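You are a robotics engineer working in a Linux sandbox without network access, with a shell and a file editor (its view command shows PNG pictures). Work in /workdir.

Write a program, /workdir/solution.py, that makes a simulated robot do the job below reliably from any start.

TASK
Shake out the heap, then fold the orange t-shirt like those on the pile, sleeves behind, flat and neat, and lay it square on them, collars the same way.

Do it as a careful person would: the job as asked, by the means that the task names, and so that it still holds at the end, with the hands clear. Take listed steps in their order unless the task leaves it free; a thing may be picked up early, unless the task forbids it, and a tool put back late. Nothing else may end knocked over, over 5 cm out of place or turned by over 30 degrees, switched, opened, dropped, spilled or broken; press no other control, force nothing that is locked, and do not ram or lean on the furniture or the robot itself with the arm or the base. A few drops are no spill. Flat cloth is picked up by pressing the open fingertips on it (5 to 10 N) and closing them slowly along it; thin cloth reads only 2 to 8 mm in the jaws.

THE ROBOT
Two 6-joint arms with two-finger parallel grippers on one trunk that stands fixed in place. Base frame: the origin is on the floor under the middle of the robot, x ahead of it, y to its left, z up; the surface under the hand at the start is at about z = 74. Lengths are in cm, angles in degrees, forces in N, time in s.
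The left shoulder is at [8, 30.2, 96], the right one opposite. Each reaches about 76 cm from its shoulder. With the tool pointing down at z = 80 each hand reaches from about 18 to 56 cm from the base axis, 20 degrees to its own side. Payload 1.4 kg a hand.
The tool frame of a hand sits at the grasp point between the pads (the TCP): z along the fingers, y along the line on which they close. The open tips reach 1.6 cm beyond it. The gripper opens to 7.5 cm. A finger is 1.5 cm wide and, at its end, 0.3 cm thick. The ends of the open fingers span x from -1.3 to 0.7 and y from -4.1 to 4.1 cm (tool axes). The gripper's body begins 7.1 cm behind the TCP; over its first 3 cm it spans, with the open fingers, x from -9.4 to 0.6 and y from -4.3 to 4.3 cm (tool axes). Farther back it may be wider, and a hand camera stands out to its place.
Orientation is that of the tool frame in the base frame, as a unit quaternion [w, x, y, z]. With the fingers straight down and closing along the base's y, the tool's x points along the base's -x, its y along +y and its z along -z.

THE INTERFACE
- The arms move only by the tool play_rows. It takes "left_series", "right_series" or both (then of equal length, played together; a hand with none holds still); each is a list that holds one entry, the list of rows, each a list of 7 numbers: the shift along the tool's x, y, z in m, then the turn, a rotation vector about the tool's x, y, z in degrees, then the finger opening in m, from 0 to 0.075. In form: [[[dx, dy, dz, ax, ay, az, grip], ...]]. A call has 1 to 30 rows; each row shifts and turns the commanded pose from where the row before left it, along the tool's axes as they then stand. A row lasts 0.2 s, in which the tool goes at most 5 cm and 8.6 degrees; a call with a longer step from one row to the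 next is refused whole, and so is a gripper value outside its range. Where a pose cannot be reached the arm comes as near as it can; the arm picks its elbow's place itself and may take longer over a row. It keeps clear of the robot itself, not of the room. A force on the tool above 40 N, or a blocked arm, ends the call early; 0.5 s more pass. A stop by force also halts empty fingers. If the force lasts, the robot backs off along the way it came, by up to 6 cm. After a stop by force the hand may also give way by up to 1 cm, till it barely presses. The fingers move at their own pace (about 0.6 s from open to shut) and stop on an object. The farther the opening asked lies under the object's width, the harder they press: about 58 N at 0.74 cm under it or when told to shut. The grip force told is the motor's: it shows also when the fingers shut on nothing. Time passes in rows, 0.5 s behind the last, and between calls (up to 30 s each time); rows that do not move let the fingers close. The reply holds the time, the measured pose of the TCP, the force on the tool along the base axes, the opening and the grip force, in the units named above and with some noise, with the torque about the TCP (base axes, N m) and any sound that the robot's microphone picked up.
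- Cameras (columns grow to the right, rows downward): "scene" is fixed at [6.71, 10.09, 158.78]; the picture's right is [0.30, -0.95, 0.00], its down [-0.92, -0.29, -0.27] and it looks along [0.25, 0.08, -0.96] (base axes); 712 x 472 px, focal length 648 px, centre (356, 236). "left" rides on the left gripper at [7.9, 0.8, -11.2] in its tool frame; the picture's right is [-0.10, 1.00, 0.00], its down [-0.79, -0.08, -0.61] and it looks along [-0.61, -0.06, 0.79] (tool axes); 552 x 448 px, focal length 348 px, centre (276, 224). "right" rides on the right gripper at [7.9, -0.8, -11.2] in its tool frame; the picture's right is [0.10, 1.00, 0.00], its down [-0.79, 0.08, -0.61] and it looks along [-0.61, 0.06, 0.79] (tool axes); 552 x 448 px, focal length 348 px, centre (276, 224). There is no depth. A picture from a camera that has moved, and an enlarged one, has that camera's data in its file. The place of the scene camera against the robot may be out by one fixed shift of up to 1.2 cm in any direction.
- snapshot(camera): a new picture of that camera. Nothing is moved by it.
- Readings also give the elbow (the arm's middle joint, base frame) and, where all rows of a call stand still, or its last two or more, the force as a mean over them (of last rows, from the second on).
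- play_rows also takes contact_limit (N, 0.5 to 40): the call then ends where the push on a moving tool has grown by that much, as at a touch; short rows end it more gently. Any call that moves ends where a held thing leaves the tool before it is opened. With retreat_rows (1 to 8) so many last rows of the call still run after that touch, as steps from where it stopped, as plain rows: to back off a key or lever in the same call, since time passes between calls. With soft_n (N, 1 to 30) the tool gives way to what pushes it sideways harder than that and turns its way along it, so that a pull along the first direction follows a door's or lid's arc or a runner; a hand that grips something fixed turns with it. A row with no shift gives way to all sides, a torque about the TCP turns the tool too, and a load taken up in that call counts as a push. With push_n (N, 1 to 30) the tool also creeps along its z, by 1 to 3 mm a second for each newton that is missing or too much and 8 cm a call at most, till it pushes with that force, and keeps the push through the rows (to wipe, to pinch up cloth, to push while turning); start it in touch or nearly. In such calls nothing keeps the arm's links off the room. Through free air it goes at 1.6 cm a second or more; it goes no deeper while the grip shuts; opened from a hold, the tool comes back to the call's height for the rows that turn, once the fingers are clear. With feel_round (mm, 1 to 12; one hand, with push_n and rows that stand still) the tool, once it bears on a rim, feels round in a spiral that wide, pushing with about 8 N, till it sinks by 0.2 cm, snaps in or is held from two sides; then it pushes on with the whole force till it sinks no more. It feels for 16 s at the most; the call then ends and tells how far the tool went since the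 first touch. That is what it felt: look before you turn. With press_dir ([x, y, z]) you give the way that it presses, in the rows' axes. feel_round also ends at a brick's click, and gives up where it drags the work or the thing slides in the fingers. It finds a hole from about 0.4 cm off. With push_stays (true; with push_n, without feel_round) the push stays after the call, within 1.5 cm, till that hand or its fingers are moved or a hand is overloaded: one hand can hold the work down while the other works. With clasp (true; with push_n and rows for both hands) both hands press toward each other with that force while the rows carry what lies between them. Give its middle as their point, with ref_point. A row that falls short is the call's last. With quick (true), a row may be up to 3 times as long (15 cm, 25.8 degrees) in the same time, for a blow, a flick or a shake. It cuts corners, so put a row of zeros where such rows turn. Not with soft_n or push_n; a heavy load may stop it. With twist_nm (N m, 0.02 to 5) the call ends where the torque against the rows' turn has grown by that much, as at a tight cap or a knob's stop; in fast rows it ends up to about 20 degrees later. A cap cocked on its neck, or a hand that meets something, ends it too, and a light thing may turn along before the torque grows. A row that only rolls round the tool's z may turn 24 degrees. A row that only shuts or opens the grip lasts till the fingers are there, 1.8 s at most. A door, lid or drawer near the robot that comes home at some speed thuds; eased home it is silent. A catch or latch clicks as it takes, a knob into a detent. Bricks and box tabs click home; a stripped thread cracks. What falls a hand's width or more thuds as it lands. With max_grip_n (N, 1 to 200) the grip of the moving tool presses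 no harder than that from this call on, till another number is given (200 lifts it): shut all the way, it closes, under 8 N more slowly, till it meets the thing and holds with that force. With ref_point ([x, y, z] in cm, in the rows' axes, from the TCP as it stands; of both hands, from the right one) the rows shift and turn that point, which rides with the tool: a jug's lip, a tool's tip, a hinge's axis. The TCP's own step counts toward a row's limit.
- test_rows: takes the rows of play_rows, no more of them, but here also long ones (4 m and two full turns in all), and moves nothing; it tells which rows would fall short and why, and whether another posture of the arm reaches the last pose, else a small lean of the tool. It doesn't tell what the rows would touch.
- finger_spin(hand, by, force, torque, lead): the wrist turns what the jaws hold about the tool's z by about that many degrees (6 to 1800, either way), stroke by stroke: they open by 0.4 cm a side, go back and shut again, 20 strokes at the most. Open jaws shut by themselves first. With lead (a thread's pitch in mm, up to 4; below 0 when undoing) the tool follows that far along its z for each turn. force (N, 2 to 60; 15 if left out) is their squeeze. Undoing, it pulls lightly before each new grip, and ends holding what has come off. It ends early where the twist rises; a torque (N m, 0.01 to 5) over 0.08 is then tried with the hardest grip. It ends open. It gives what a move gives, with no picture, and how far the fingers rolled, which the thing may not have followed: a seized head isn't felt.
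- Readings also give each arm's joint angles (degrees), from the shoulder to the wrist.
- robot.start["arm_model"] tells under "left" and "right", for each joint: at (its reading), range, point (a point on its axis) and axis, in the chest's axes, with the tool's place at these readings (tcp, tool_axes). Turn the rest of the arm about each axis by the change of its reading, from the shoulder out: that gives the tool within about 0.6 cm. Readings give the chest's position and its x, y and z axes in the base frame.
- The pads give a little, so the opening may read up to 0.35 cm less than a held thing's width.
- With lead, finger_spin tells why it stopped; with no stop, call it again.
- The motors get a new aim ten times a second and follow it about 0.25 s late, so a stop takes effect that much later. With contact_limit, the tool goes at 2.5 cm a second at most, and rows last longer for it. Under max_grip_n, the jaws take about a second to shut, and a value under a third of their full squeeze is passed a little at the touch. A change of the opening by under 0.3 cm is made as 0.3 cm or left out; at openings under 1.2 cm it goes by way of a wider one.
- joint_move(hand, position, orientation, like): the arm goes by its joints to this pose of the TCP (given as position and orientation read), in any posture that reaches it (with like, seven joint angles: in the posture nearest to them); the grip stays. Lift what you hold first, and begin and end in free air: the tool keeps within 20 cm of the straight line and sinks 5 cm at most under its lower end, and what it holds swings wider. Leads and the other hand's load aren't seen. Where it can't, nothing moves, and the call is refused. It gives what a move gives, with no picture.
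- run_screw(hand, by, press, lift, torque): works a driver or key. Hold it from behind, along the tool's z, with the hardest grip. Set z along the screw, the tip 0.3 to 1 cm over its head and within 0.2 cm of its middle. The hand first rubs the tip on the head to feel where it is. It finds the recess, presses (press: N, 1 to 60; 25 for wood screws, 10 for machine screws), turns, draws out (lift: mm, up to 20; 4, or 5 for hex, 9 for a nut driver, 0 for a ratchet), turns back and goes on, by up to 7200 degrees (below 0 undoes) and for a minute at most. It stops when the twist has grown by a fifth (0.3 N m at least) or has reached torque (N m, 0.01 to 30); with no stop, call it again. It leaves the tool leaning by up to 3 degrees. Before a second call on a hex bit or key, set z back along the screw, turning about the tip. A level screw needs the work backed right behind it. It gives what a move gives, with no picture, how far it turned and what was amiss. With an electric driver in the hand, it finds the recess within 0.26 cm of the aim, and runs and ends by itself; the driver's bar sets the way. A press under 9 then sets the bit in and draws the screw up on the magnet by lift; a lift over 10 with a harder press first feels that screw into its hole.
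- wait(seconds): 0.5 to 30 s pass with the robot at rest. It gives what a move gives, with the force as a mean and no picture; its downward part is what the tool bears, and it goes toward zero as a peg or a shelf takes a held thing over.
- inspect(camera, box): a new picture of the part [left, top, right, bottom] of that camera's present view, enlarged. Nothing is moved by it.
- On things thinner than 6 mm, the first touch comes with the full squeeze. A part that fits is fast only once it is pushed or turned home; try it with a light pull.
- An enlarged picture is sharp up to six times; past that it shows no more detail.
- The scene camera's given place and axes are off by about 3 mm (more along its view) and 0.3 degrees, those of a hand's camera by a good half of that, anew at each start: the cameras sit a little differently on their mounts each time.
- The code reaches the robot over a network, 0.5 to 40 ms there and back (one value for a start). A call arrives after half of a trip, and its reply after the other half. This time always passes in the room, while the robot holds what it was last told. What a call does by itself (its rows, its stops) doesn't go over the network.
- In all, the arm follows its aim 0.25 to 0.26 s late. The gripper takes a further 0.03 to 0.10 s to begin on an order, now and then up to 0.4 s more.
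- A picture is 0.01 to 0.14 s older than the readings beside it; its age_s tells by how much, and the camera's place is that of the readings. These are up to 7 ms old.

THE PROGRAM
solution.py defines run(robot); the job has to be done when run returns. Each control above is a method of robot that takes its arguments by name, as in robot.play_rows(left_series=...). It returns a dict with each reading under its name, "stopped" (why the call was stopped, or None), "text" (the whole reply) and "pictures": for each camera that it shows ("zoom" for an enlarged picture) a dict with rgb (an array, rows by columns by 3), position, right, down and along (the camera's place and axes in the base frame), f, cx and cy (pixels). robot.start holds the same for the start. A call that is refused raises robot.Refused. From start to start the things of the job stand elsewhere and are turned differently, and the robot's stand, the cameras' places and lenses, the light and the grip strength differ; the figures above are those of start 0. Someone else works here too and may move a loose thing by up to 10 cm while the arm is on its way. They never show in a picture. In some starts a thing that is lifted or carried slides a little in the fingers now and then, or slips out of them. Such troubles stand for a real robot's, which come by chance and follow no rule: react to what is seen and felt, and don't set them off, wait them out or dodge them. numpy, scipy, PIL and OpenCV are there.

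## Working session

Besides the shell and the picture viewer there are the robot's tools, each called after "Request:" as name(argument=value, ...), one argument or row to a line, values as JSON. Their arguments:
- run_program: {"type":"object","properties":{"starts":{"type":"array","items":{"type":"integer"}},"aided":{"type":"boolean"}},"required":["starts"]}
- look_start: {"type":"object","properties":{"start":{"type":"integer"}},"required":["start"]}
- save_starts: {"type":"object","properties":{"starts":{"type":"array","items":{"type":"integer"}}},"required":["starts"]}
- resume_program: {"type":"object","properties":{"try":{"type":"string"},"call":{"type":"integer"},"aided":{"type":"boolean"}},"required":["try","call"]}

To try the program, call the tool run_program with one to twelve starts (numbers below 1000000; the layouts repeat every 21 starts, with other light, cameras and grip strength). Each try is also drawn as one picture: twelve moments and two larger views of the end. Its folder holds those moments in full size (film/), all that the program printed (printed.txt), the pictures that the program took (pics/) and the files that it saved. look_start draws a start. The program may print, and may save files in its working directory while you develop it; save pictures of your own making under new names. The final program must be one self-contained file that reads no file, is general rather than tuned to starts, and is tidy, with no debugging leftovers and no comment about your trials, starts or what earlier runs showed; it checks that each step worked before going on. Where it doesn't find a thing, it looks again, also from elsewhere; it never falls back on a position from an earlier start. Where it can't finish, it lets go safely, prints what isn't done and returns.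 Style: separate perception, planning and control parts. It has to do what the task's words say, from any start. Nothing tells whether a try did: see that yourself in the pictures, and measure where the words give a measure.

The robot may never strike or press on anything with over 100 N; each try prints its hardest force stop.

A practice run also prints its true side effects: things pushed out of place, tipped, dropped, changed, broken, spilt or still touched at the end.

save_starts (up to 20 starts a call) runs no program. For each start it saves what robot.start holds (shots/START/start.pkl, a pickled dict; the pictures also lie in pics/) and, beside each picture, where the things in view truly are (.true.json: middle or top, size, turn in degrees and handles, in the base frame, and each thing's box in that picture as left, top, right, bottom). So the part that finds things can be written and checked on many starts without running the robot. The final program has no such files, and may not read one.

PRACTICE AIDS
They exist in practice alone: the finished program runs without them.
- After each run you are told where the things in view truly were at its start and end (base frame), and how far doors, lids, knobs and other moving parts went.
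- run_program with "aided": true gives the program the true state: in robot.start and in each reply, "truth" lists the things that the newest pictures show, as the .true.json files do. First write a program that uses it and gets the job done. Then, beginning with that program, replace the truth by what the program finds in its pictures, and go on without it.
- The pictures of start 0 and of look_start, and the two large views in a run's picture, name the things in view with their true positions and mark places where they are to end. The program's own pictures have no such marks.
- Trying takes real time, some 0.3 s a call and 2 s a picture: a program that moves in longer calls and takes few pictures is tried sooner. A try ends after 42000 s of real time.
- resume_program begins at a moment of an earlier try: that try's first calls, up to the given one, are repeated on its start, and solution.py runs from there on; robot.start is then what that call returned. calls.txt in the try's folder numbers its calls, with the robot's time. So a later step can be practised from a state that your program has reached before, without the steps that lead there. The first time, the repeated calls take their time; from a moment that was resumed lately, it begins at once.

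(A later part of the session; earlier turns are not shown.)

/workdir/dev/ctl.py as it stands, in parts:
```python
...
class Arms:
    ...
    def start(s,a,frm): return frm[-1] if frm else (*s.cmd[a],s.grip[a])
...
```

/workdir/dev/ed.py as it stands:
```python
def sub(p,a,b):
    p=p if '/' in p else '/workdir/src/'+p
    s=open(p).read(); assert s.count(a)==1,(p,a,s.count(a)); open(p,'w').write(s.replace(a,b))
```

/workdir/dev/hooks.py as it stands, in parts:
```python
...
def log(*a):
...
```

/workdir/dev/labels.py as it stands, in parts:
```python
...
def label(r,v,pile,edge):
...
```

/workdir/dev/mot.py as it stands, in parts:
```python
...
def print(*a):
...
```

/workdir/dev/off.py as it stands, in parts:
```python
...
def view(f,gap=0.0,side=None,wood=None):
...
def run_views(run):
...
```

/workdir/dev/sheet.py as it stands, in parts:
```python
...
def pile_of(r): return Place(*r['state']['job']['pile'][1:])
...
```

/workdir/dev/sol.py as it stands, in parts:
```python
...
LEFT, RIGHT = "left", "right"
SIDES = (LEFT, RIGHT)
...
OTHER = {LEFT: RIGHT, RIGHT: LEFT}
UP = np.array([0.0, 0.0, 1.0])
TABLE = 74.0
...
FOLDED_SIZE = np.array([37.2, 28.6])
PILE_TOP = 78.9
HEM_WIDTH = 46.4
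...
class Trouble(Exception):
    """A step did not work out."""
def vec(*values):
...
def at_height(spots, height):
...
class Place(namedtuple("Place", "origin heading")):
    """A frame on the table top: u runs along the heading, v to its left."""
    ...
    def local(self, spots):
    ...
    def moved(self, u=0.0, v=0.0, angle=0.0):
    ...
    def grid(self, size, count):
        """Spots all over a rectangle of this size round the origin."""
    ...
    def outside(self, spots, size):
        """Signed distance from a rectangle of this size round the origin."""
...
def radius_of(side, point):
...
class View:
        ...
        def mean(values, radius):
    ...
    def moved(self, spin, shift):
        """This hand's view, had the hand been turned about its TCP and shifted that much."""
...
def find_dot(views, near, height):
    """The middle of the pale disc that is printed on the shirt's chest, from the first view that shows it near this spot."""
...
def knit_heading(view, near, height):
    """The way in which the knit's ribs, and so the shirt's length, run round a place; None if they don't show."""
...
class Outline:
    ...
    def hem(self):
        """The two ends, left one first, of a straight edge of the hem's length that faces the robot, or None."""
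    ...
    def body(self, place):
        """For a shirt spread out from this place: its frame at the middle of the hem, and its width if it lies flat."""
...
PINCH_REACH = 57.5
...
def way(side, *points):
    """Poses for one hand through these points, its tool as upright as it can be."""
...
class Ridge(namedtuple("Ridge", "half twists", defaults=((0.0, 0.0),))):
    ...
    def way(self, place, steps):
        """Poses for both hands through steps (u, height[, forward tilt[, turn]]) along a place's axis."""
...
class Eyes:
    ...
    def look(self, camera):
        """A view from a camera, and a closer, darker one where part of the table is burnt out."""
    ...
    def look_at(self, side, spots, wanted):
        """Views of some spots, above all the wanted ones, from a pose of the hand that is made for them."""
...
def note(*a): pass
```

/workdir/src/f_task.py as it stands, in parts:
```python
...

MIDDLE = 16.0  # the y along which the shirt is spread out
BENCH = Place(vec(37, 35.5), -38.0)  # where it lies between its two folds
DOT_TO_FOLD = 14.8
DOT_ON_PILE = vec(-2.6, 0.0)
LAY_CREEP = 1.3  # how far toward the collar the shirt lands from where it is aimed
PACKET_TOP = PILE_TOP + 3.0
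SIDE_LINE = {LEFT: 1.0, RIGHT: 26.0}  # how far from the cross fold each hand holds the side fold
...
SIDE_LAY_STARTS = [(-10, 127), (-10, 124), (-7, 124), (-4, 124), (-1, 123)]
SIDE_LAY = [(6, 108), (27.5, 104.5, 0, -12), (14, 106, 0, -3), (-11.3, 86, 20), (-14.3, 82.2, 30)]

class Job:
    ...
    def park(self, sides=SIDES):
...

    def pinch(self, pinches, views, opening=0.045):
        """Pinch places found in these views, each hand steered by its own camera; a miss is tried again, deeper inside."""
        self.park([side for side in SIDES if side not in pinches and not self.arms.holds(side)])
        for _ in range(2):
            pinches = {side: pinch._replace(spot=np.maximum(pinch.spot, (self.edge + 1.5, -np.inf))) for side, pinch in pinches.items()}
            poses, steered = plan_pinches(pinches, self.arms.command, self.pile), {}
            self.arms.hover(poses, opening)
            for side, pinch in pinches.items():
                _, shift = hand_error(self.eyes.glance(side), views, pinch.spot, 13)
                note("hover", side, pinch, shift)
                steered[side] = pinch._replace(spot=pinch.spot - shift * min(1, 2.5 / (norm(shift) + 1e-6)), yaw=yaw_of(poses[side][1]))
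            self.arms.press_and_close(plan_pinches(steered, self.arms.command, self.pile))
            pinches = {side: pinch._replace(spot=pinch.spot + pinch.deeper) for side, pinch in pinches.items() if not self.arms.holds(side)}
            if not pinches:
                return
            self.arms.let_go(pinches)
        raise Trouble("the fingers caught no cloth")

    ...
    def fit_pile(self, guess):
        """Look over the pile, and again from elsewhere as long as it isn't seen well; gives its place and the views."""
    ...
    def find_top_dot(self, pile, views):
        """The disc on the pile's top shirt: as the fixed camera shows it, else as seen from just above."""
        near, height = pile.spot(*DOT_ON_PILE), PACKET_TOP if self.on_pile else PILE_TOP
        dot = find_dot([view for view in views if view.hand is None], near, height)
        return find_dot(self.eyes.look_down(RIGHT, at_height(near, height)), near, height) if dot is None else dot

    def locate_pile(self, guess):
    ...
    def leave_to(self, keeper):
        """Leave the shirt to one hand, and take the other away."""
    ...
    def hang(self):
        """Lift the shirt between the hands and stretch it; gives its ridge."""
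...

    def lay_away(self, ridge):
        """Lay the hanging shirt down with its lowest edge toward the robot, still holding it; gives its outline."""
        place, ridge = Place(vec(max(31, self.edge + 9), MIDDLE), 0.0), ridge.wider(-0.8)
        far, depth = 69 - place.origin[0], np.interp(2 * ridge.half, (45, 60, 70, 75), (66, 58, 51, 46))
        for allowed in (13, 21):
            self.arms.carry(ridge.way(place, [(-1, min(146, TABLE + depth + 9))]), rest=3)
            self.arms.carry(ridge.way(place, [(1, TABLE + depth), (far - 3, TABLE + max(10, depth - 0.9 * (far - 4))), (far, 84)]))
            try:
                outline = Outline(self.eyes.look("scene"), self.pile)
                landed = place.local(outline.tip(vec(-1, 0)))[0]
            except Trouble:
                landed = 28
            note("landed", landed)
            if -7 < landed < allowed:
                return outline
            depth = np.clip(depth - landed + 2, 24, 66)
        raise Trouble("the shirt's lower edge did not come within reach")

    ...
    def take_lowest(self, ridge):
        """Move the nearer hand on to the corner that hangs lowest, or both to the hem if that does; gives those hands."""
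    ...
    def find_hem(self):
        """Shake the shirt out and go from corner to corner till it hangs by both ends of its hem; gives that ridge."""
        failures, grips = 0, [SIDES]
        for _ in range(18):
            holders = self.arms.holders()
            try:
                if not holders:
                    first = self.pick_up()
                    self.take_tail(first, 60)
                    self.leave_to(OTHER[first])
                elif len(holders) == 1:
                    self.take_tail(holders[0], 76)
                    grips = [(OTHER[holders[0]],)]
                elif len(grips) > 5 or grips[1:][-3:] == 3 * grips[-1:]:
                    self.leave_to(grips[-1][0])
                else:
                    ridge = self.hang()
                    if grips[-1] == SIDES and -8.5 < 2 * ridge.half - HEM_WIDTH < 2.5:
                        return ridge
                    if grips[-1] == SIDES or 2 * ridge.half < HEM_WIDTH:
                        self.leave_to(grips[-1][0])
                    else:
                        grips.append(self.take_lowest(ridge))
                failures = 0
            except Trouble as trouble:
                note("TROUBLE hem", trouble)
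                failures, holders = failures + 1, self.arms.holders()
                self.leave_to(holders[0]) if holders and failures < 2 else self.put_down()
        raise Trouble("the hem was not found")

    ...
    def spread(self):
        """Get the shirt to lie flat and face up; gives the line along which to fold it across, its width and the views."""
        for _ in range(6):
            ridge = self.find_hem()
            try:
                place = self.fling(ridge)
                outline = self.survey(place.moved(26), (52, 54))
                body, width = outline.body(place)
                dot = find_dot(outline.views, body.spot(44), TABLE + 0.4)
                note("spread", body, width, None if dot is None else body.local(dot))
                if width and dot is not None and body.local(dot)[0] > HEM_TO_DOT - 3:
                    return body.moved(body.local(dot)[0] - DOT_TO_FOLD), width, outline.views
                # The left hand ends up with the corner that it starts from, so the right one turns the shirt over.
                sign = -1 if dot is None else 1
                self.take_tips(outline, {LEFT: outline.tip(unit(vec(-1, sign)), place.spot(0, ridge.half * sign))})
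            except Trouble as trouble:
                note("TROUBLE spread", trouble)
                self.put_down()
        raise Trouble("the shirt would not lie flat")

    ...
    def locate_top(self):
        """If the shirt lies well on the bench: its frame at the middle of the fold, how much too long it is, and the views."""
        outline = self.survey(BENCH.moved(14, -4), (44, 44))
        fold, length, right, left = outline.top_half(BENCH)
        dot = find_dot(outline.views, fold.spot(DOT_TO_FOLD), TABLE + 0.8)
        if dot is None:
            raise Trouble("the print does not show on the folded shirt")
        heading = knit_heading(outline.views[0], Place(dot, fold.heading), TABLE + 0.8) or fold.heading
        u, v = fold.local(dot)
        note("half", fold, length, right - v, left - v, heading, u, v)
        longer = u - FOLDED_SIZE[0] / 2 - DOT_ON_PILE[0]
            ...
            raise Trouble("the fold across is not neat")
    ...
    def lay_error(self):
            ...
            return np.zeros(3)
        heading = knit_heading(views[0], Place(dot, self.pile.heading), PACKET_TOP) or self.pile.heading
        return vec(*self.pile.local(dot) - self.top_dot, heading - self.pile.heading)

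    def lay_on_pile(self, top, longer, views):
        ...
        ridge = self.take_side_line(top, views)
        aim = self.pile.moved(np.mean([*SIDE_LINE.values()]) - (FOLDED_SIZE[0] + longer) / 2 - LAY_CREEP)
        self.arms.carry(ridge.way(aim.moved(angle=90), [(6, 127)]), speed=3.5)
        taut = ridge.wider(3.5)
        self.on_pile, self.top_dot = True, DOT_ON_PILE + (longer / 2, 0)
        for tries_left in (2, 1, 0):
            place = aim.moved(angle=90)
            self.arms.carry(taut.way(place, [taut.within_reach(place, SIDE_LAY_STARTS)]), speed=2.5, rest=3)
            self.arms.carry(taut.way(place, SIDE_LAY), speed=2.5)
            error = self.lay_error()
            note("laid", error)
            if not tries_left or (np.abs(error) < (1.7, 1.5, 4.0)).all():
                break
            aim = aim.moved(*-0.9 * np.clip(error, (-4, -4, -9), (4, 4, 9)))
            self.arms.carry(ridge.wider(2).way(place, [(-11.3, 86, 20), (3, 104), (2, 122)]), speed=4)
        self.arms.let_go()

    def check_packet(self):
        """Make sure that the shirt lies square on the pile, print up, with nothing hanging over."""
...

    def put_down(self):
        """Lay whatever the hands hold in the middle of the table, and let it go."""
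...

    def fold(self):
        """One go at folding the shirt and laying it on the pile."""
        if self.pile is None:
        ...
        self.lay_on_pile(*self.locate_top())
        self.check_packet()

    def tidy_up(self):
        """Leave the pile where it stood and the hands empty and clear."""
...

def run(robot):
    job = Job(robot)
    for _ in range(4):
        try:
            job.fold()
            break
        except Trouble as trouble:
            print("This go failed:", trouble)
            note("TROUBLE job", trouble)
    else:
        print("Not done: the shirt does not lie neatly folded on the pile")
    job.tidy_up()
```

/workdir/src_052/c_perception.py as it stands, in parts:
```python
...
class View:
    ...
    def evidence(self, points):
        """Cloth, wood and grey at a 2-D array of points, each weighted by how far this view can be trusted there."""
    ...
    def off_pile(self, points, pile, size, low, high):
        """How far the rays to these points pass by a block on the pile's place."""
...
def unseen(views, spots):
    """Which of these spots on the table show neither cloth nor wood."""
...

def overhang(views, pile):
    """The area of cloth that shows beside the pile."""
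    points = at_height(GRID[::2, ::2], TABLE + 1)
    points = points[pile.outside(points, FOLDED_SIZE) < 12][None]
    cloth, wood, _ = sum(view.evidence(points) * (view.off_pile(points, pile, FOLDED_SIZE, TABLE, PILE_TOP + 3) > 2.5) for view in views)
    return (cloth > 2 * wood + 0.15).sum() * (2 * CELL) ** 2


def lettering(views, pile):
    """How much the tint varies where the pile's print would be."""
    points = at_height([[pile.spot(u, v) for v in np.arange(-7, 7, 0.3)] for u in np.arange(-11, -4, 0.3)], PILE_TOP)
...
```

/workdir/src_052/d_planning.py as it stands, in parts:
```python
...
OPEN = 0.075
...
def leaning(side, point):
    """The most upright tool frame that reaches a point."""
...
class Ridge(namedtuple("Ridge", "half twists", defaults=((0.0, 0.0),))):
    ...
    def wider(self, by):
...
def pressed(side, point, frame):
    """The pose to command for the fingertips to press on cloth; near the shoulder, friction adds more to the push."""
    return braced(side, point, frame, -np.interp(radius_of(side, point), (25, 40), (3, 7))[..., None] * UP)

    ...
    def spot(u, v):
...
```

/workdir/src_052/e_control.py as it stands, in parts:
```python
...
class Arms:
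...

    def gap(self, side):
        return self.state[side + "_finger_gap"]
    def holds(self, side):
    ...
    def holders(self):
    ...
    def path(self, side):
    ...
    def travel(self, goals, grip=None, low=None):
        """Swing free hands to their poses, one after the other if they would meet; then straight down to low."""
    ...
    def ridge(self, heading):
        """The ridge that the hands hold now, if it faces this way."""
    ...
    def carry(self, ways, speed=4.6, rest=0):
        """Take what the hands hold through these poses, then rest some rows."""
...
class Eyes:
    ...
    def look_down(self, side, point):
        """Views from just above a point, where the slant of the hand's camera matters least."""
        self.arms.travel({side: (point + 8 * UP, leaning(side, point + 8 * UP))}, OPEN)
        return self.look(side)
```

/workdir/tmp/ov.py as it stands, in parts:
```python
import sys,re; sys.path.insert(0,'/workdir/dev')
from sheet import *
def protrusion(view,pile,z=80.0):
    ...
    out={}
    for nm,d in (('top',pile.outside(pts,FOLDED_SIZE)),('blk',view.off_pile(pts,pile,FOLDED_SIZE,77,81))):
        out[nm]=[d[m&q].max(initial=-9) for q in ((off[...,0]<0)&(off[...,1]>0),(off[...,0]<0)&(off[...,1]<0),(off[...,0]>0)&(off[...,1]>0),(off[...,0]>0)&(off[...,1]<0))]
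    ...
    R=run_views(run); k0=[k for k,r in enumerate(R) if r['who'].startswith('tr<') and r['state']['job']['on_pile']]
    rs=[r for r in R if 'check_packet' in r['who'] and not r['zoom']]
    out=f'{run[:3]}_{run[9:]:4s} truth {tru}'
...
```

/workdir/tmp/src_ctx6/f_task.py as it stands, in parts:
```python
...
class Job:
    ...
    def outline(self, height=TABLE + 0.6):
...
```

```bash
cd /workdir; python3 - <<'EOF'
import sys; sys.path.insert(0,'/workdir/dev')
from ed import sub
# second look for the disc
sub('src/e_control.py','''        self.arms.travel({side: (point + 8 * UP, leaning(side, point + 8 * UP))}, OPEN)
''','''        frame = leaning(side, point + 8 * UP)
        self.arms.travel({side: (point + 8 * UP + at_height(2.5 * frame[:, 0], 0), frame)}, OPEN)
''')
sub('src/f_task.py','''    def pinch(self, pinches, views, opening=0.045):''','''    def find_print(self, views, near, height, side):
        """The disc on a shirt's chest: as these views show it, else as this hand sees it from just above."""
        dot = find_dot(views, near, height)
        return find_dot(self.eyes.look_down(side, at_height(near, height)), near, height) if dot is None else dot

    def pinch(self, pinches, views, opening=0.045):''')
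sub('src/f_task.py','''        """The disc on the pile's top shirt: as the fixed camera shows it, else as seen from just above."""
        near, height = pile.spot(*DOT_ON_PILE), PACKET_TOP if self.on_pile else PILE_TOP
        dot = find_dot([view for view in views if view.hand is None], near, height)
        return find_dot(self.eyes.look_down(RIGHT, at_height(near, height)), near, height) if dot is None else dot
''','''        """The disc on the pile's top shirt; a hand's view from afar is too rough for this."""
        return self.find_print([view for view in views if view.hand is None], pile.spot(*DOT_ON_PILE),
                               PACKET_TOP if self.on_pile else PILE_TOP, RIGHT)
''')
sub('src/f_task.py','''dot = find_dot(outline.views, body.spot(44), TABLE + 0.4)''','''dot = self.find_print(outline.views, body.spot(44), TABLE + 0.4, LEFT)''')
sub('src/f_task.py','''dot = find_dot(outline.views, fold.spot(DOT_TO_FOLD), TABLE + 0.8)''','''dot = self.find_print(outline.views, fold.spot(DOT_TO_FOLD), TABLE + 0.8, LEFT)''')
# pinch
sub('src/f_task.py','''            pinches = {side: pinch._replace(spot=pinch.spot + pinch.deeper) for side, pinch in pinches.items() if not self.arms.holds(side)}
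''','''            pinches = {side: pinch._replace(spot=pinch.spot + pinch.deeper, height=pinch.height - 0.3)
                       for side, pinch in pinches.items() if not self.arms.holds(side)}
''')
sub('src/d_planning.py','(25, 40), (3, 7))','(25, 40), (4.5, 7))')
# collar loop
sub('src/f_task.py','''    def lay_away(self, ridge):''','''    def lay_away(self, ridge, middle=MIDDLE):''')
sub('src/f_task.py','''Place(vec(max(31, self.edge + 9), MIDDLE), 0.0), ridge.wider(-0.8)''','''Place(vec(max(31, self.edge + 9), middle), 0.0), ridge.wider(-0.8)''')
EOF
grep -n -A48 "def take_lowest" src/f_task.py | head -5
```

```text
233:    def take_lowest(self, ridge):
234-        """Move the nearer hand on to the corner that hangs lowest, or both to the hem if that does; gives those hands."""
235-        outline = self.lay_away(ridge)
236-        tip = outline.tip(vec(-1, 0))
237-        band = Place(vec(tip[0], MIDDLE), 0.0), (22, 64)
```

```bash
cd /workdir; python3 - <<'EOF'
import sys; sys.path.insert(0,'/workdir/dev')
from ed import sub
sub('src/f_task.py','''    def take_lowest(self, ridge):
        """Move the nearer hand on to the corner that hangs lowest, or both to the hem if that does; gives those hands."""
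        outline = self.lay_away(ridge)
        tip = outline.tip(vec(-1, 0))
        band = Place(vec(tip[0], MIDDLE), 0.0), (22, 64)
        doubts = self.doubts(outline, *band)
        side = LEFT if tip[1] > MIDDLE or radius_of(RIGHT, tip) > PINCH_REACH - 2 else RIGHT
        if len(doubts):
            side = LEFT if doubts[:, 1].mean() > outline.spots[outline.spots[:, 0] < tip[0] + 11, 1].mean() else RIGHT
''','''    def take_lowest(self, ridge, mover):
        """Move this hand, else the nearer one, on to the corner that hangs lowest, or both to the hem; gives those hands."""
        outline = self.lay_away(ridge)
        if mover == RIGHT and outline.tip(vec(-1, 0))[1] > 12 and not outline.hem():
            outline = self.lay_away(ridge, MIDDLE - 20)
        tip = outline.tip(vec(-1, 0))
        band = Place(vec(tip[0], MIDDLE), 0.0), (22, 64)
        doubts = self.doubts(outline, *band)
        side = mover or (LEFT if tip[1] > MIDDLE or radius_of(RIGHT, tip) > PINCH_REACH - 2 else RIGHT)
        if len(doubts):
            side = mover or (LEFT if doubts[:, 1].mean() > outline.spots[outline.spots[:, 0] < tip[0] + 11, 1].mean() else RIGHT)
''')
sub('src/f_task.py','''                elif len(grips) > 5 or grips[1:][-3:] == 3 * grips[-1:]:
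                    self.leave_to(grips[-1][0])
                else:
                    ridge = self.hang()
                    if grips[-1] == SIDES and -8.5 < 2 * ridge.half - HEM_WIDTH < 2.5:
                        return ridge
                    if grips[-1] == SIDES or 2 * ridge.half < HEM_WIDTH:
                        self.leave_to(grips[-1][0])
                    else:
                        grips.append(self.take_lowest(ridge))
''','''                else:
                    ridge, last = self.hang(), grips[-1][0]
                    if len(grips) > 1 and -8.5 < 2 * ridge.half - HEM_WIDTH < 1.5:
                        return ridge
                    if grips[-1] == SIDES or 2 * ridge.half < HEM_WIDTH or len(grips) > 5:
                        self.leave_to(last)
                    else:
                        # A hand that has moved twice running only goes to and fro between two corners.
                        grips.append(self.take_lowest(ridge, OTHER[last] if grips[1:][-2:] == 2 * grips[-1:] else None))
''')
sub('src/f_task.py','''        failures, grips = 0, [SIDES]
        for _ in range(18):
''','''        failures, grips = 0, [SIDES]
        while self.arms.clock() < TIME_ALLOWED:
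''')
sub('src/f_task.py','''                self.leave_to(holders[0]) if holders and failures < 2 else self.put_down()
''','''                if failures > 5:
                    break
                self.leave_to(holders[0]) if holders and failures < 2 else self.put_down()
''')
sub('src/e_control.py','''    def gap(self, side):''','''    def clock(self):
        return self.state["clock"] - self.robot.start["clock"]

    def gap(self, side):''')
# lay
sub('src/f_task.py','''LAY_CREEP = 1.3  # how far toward the collar the shirt lands from where it is aimed
''','''LAY_SKEW = 2.5  # how far the shirt lands turned to the left of where it is aimed
''')
sub('src/f_task.py','''MIDDLE = 16.0 ''','''TIME_ALLOWED = 1500.0  # after this the shirt is not shaken out anew
MIDDLE = 16.0 ''')
sub('src/f_task.py','''SIDE_LAY = [(6, 108), (27.5, 104.5, 0, -12), (14, 106, 0, -3), (-11.3, 86, 20), (-14.3, 82.2, 30)]''','''SIDE_DRAG = [(6, 108), (27.2, 104.5, 0, -11), (14, 106, 0, -3)]
SIDE_LAY = [(-11.3, 86, 20), (-14.3, 82.2, 30)]''')
sub('src/f_task.py','''        heading = knit_heading(views[0], Place(dot, self.pile.heading), PACKET_TOP) or self.pile.heading
        return vec(*self.pile.local(dot) - self.top_dot, heading - self.pile.heading)
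''','''        heading = knit_heading(views[0], Place(dot, self.pile.heading), PACKET_TOP) or self.pile.heading
        return vec(*self.pile.local(dot) - self.top_dot, heading - self.pile.heading - LAY_SKEW / 2)
''')
sub('src/f_task.py','''(FOLDED_SIZE[0] + longer) / 2 - LAY_CREEP)''','''(FOLDED_SIZE[0] + longer) / 2, 0, -LAY_SKEW)''')
sub('src/f_task.py','''DOT_ON_PILE + (longer / 2, 0)
''','''DOT_ON_PILE + (longer / 2, -GATHER)
''')
sub('src/f_task.py','''PACKET_TOP = ''','''GATHER = 0.8  # how far the jaws draw the shirt's middle toward them
PACKET_TOP = ''')
sub('src/f_task.py','''        for tries_left in (2, 1, 0):
            place = aim.moved(angle=90)
''','''        # A fold that is laid again comes out wider, so the shirt is then dragged less far.
        for tries_left, short in ((2, 0.0), (1, 1.3), (0, 1.8)):
            place = aim.moved(angle=90)
''')
sub('src/f_task.py','''            self.arms.carry(taut.way(place, SIDE_LAY), speed=2.5)
''','''            self.arms.carry(taut.way(place, [(u - short, *rest) for u, *rest in SIDE_DRAG] + SIDE_LAY), speed=2.5)
''')
sub('src/f_task.py','''(np.abs(error) < (1.7, 1.5, 4.0)).all():''','''(np.abs(error) < (1.6, 1.7, 5.5)).all():''')
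sub('src/f_task.py','''            aim = aim.moved(*-0.9 * np.clip(error, (-4, -4, -9), (4, 4, 9)))
            self.arms.carry(ridge.wider(2).way(place, [(-11.3, 86, 20), (3, 104), (2, 122)]), speed=4)
''','''            aim = aim.moved(*-vec(0.8, 0.6, 0.5) * np.clip(error, (-4, -4, -10), (4, 4, 10)))
            self.arms.carry(ridge.wider(2).way(place, [SIDE_LAY[0], (3, 104), (2, 122)]), speed=4)
''')
EOF
cat >> tmp/ov.py <<'EOF'
EOF
sed -i "s/rs=\[r for r in R if 'check_packet' in r\['who'\] and not r\['zoom'\]\]/k1=[k for k,r in enumerate(R) if 'check_packet' in r['who']][0]; rs=[r for r in R[k1:] if not r['zoom']]/; s/FOLDED_SIZE,77,81/FOLDED_SIZE,77,83/" tmp/ov.py; python3 build.py; python3 tmp/ov.py
```

```text
042_79   truth [-0.6  0.9  1.4  0.9] | s [ 0.9 -0.1  1.4 -3.6] dot [-1.6 -0.5] | r [-1.3  0.6 -3.   2.3]
042_81   truth [ 5.7 -0.1  0.5  2.6] | s [ 7.2  4.6 -0.7  1.2] dot [-0.9 -0.2] | r [ 4.7  2.3 -4.   0.2]
042_82   truth [-2.2  0.2  0.5 -0.4] | s [ 0.1 -9.   0.4 -9. ] | r [-2.7  1.4 -2.3  1.4]
042_84   truth [ 5.3  0.6  1.5 -1.5] | s [ 4.9  2.8  0.3 -0.8] dot [-2.2  0.5] | r no dot
042_86   truth [ 0.2 -0.4  2.1 -0.4] | s [-0.4  0.3  0.6  0.8] dot [-0.3 -0.2] | r no dot
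042_87   truth [ 0.6 -1.5  0.2 -0.6] | s [0.2 0.2 0.4 1.2] dot [-0.8 -0.1] | r [ 0.1  2.6 -6.6  3.7]
044_87   truth [ 2.3 -0.4 -4.1  1.8] | s [ 2.8  2.2 -0.3  0.6] dot [ 0.3 -0. ] | r [ 4.6  0.2 -4.3  0.2]
045_87   truth [-1.7 -0.8  0.7  3.3] | s [0.8 0.2 1.3 1. ] dot [ 1.  -0.3] | r [-1.8  0.7 -2.6  1.6]
046_87   truth [-1.4 -1.   2.   2.2] | s [1.3 0.1 1.8 1. ] dot [-0.4  0.2] | r [-1.1  0.8 -1.5 -0.3]
047_87   truth [-2.5 -0.4  0.4  2.3] | s [-0.3 -0.3  0.8  1. ] dot [0.2 0.3] | r [-0.8 -0.6 -5.1  0.5]
048_87   truth [-2.  -1.7  0.4 -0.5] | s [0.2 0.2 0.2 0.5] dot [ 0.6 -1.1] | r [-1.3  0.6 -3.8  1.1]
049_87   truth [-1.8 -1.1  0.5 -1.5] | s [ 0.1  0.1  0.8 -0.4] dot [ 1.4 -0.9] | r [-1.3  1.1 -3.1  0.7]
050_87   truth [-0.8 -0.7  2.  -2. ] | s [ 1.3 -0.3  1.8  0.5] dot [ 1.  -1.1] | r [-0.2  0.5 -4.7  0.5]
051_87   truth [-1.4 -0.9  0.7  2.6] | s [ 0.8 -0.3  1.8  1.5] dot [ 1.3 -0.4] | r [-1.  -0.1 -5.2  1.5]
052_100  truth [ 4.8  0.   3.6 -2.7] | s [ 4.1 -0.1  4.1 -0.3] dot [-0.1  1.1] | r no dot
052_88   truth [ 1.6 -0.2 -1.2 -0.8] | s [ 1.8  2.8 -0.9  2.8] dot [-0.7 -0.3] | r [-0.8  3.2 -2.6  3.2]
052_89   truth [ 0.6  0.6  1.6 -0.6] | s [1.7 0.7 1.7 0.7] dot [-0.3 -1.1] | r [ 0.6  0.  -9.  -0.5]
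052_90   truth [ 4.4 -3.2  2.3 -1.8] | s [ 3.2 -0.1  1.1  0.4] dot [0.1 0.9] | r no dot
052_93   truth [ 4.   2.   0.  -2.5] | s [ 3.3  1.2 -9.  -9. ] | r [-1.3  0.4  1.   0.9]
052_94   truth [ 5.5 -0.5  1.3  0.1] | s [ 5.1 -0.   2.5 -9. ] dot [-0.3  0.2] | r no dot
052_97   truth [ 0.   0.7 -2.5 -0.1] | s [ 0.4  1.6 -1.   2. ] dot [-1.1 -0.6] | r no dotTraceback (most recent call last):
  File "/workdir/tmp/ov.py", line 13, in <module>
    run=os.path.basename(run); L=open(f'/workdir/runs/{run}/log.txt').read()
                                 ~~~~^^^^^^^^^^^^^^^^^^^^^^^^^^^^^^^^
FileNotFoundError: [Errno 2] No such file or directory: '/workdir/runs/053_start88/log.txt'
```

```bash
cd /workdir; python3 - <<'EOF'
import sys,re; sys.path.insert(0,'/workdir/dev')
from ed import sub
s=open('src/c_perception.py').read()
a=s.index('def overhang('); b=s.index('def lettering(')
s=s[:a]+'''def overhang(views, pile):
    """How far cloth sticks out beside the pile, in views that are taken from one place."""
    points = at_height(pile.origin + np.stack(np.mgrid[-28:28:0.5, -24:24:0.5], -1) @ pile.axes, PILE_TOP + 1)
    cloth, wood, grey = sum(view.evidence(points) for view in views)
    labels, _ = ndimage.label(ndimage.binary_opening((cloth > wood + grey) & (cloth > 0.1), np.ones((3, 3))))
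    attached = (labels > 0) & np.isin(labels, labels[pile.outside(points, FOLDED_SIZE) < -3])
    return views[0].off_pile(points, pile, FOLDED_SIZE, PILE_TOP - 2, PILE_TOP + 4)[attached].max(initial=0)


'''+s[b:]
open('src/c_perception.py','w').write(s)
s=open('src/f_task.py').read()
a=s.index('    def check_packet('); b=s.index('    def put_down(')
s=s[:a]+'''    def check_packet(self, slack):
        """Make sure that the shirt lies square on the pile, print up, with nothing hanging over."""
        self.park()
        fixed, spots = self.eyes.look("scene"), self.pile.grid(FOLDED_SIZE + 6, 7)
        closer = self.eyes.look_at(RIGHT, spots, unseen(fixed, spots))
        dot, wanted = self.find_top_dot(self.pile, fixed), self.top_dot
        self.top_dot = vec(np.inf, 0) if dot is None else self.pile.local(dot)
        faults = vec(*np.abs(self.top_dot - wanted), overhang(fixed, self.pile), overhang(closer, fit_pile(closer, self.pile)))
        note("packet", self.top_dot - wanted, faults[2:])
        if (faults > vec(2.2, 2.0, 2.7, 3.5) + slack).any():
            raise Trouble("the shirt does not lie square on the pile")

'''+s[b:]
a=s.index('def run(robot)')
s=s[:a]+'''def run(robot):
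    job, done = Job(robot), False
    for slack in (0.0, 0.3, 0.6, 0.8, 1.0):
        try:
            job.fold(slack)
            done = True
        except Trouble as trouble:
            print("This go failed:", trouble)
            note("TROUBLE job", trouble)
        if done or job.arms.clock() > TIME_ALLOWED - TIME_FOR_A_GO:
            break
    if not done:
        print("Not done: the shirt does not lie neatly folded on the pile")
    job.tidy_up()
'''
open('src/f_task.py','w').write(s)
sub('src/f_task.py','''    def fold(self):
        """One go at folding the shirt and laying it on the pile."""''','''    def fold(self, slack):
        """One go at folding the shirt and laying it on the pile; the slack widens what passes as square."""''')
sub('src/f_task.py','        self.check_packet()\n','        self.check_packet(slack)\n')
sub('src/f_task.py','MIDDLE = 16.0 ','TIME_FOR_A_GO = 400.0\nMIDDLE = 16.0 ')
EOF
python3 build.py; cat > tmp/ov2.py <<'EOF'
import sys,re; sys.path.insert(0,'/workdir/dev')
from sheet import *
for run in sorted(glob.glob(f'/workdir/runs/0{sys.argv[1]}_*')):
    run=os.path.basename(run)
    if not os.path.exists(f'/workdir/runs/{run}/log.txt'): continue
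    L=open(f'/workdir/runs/{run}/log.txt').read()
    m=re.findall(r'LOCAL free .*box (\[.*\]\])',L)
    if not m: continue
    box=np.array(eval(m[0])); box=box[np.argsort((box[:,0]>0)*2+(box[:,1]<0))]; tru=(np.abs(box)-FOLDED_SIZE/2).max(1)
    R=run_views(run); k1=[k for k,r in enumerate(R) if 'check_packet' in r['who']][0]; P=pile_of(R[k1])
    sc=[r['load']() for r in R[k1:k1+2] if r['camera']=='scene']; k2=k1+len(sc); h=[R[k2]['load']()]+([R[k2+1]['load']()] if k2+1<len(R) and R[k2+1]['zoom'] else [])
    Q=fit_pile(h,P)
    print(run,tru,'%.1f %.1f'%(overhang(sc,P),overhang(h,Q)),P.local(Q.origin),round(Q.heading-P.heading))
EOF
python3 tmp/ov2.py '[45]?'
```

```text
041_start74 [-0.7  1.4  1.8  1.3] 2.6 1.5 [ 0.8 -0.5] 2
042_start79 [-0.6  0.9  1.4  0.9] 0.9 2.3 [-1.7 -0.5] 0
042_start81 [ 5.7 -0.1  0.5  2.6] 7.2 1.0 [-2.6 -1.3] -3
042_start82 [-2.2  0.2  0.5 -0.4] 0.4 1.4 [ 0.1 -0.2] 3
042_start84 [ 5.3  0.6  1.5 -1.5] 4.9 0.0 [-4.7  1.3] -2
042_start86 [ 0.2 -0.4  2.1 -0.4] 0.8 2.8 [-0.1  2.1] 1
042_start87 [ 0.6 -1.5  0.2 -0.6] 1.2 4.2 [-4.6 -0.3] -2
044_start87 [ 2.3 -0.4 -4.1  1.8] 2.8 0.7 [-6.  -0.5] 0
045_start87 [-1.7 -0.8  0.7  3.3] 1.3 0.1 [-3.7 -1.3] -8
046_start87 [-1.4 -1.   2.   2.2] 1.8 1.2 [-3.3 -1.9] -3
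047_start87 [-2.5 -0.4  0.4  2.3] 1.0 2.0 [-2.6  0. ] -1
048_start87 [-2.  -1.7  0.4 -0.5] 0.5 1.1 [-3.2 -1.3] -2
049_start87 [-1.8 -1.1  0.5 -1.5] 0.8 0.7 [-3.4 -0.7] -4
050_start87 [-0.8 -0.7  2.  -2. ] 1.8 1.5 [-2.7  0.3] -2
051_start87 [-1.4 -0.9  0.7  2.6] 1.8 1.5 [-3.2  0.4] -3
052_start100 [ 4.8  0.   3.6 -2.7] 4.1 0.0 [-1.1  0.4] 2
052_start88 [ 1.6 -0.2 -1.2 -0.8] 2.8 2.2 [ 1.5 -1.9] 6
052_start89 [ 0.6  0.6  1.6 -0.6] 1.7 0.5 [-3.  -2.6] 2
052_start90 [ 4.4 -3.2  2.3 -1.8] 3.2 0.0 [13.5 -0.6] -2
052_start93 [ 4.   2.   0.  -2.5] 3.3 2.3 [-0.2 -2.4] 14
052_start94 [ 5.5 -0.5  1.3  0.1] 5.1 0.5 [-1.2 -0.1] 0
052_start97 [ 0.   0.7 -2.5 -0.1] 2.0 0.0 [ 2.5 -2.4] -5
```

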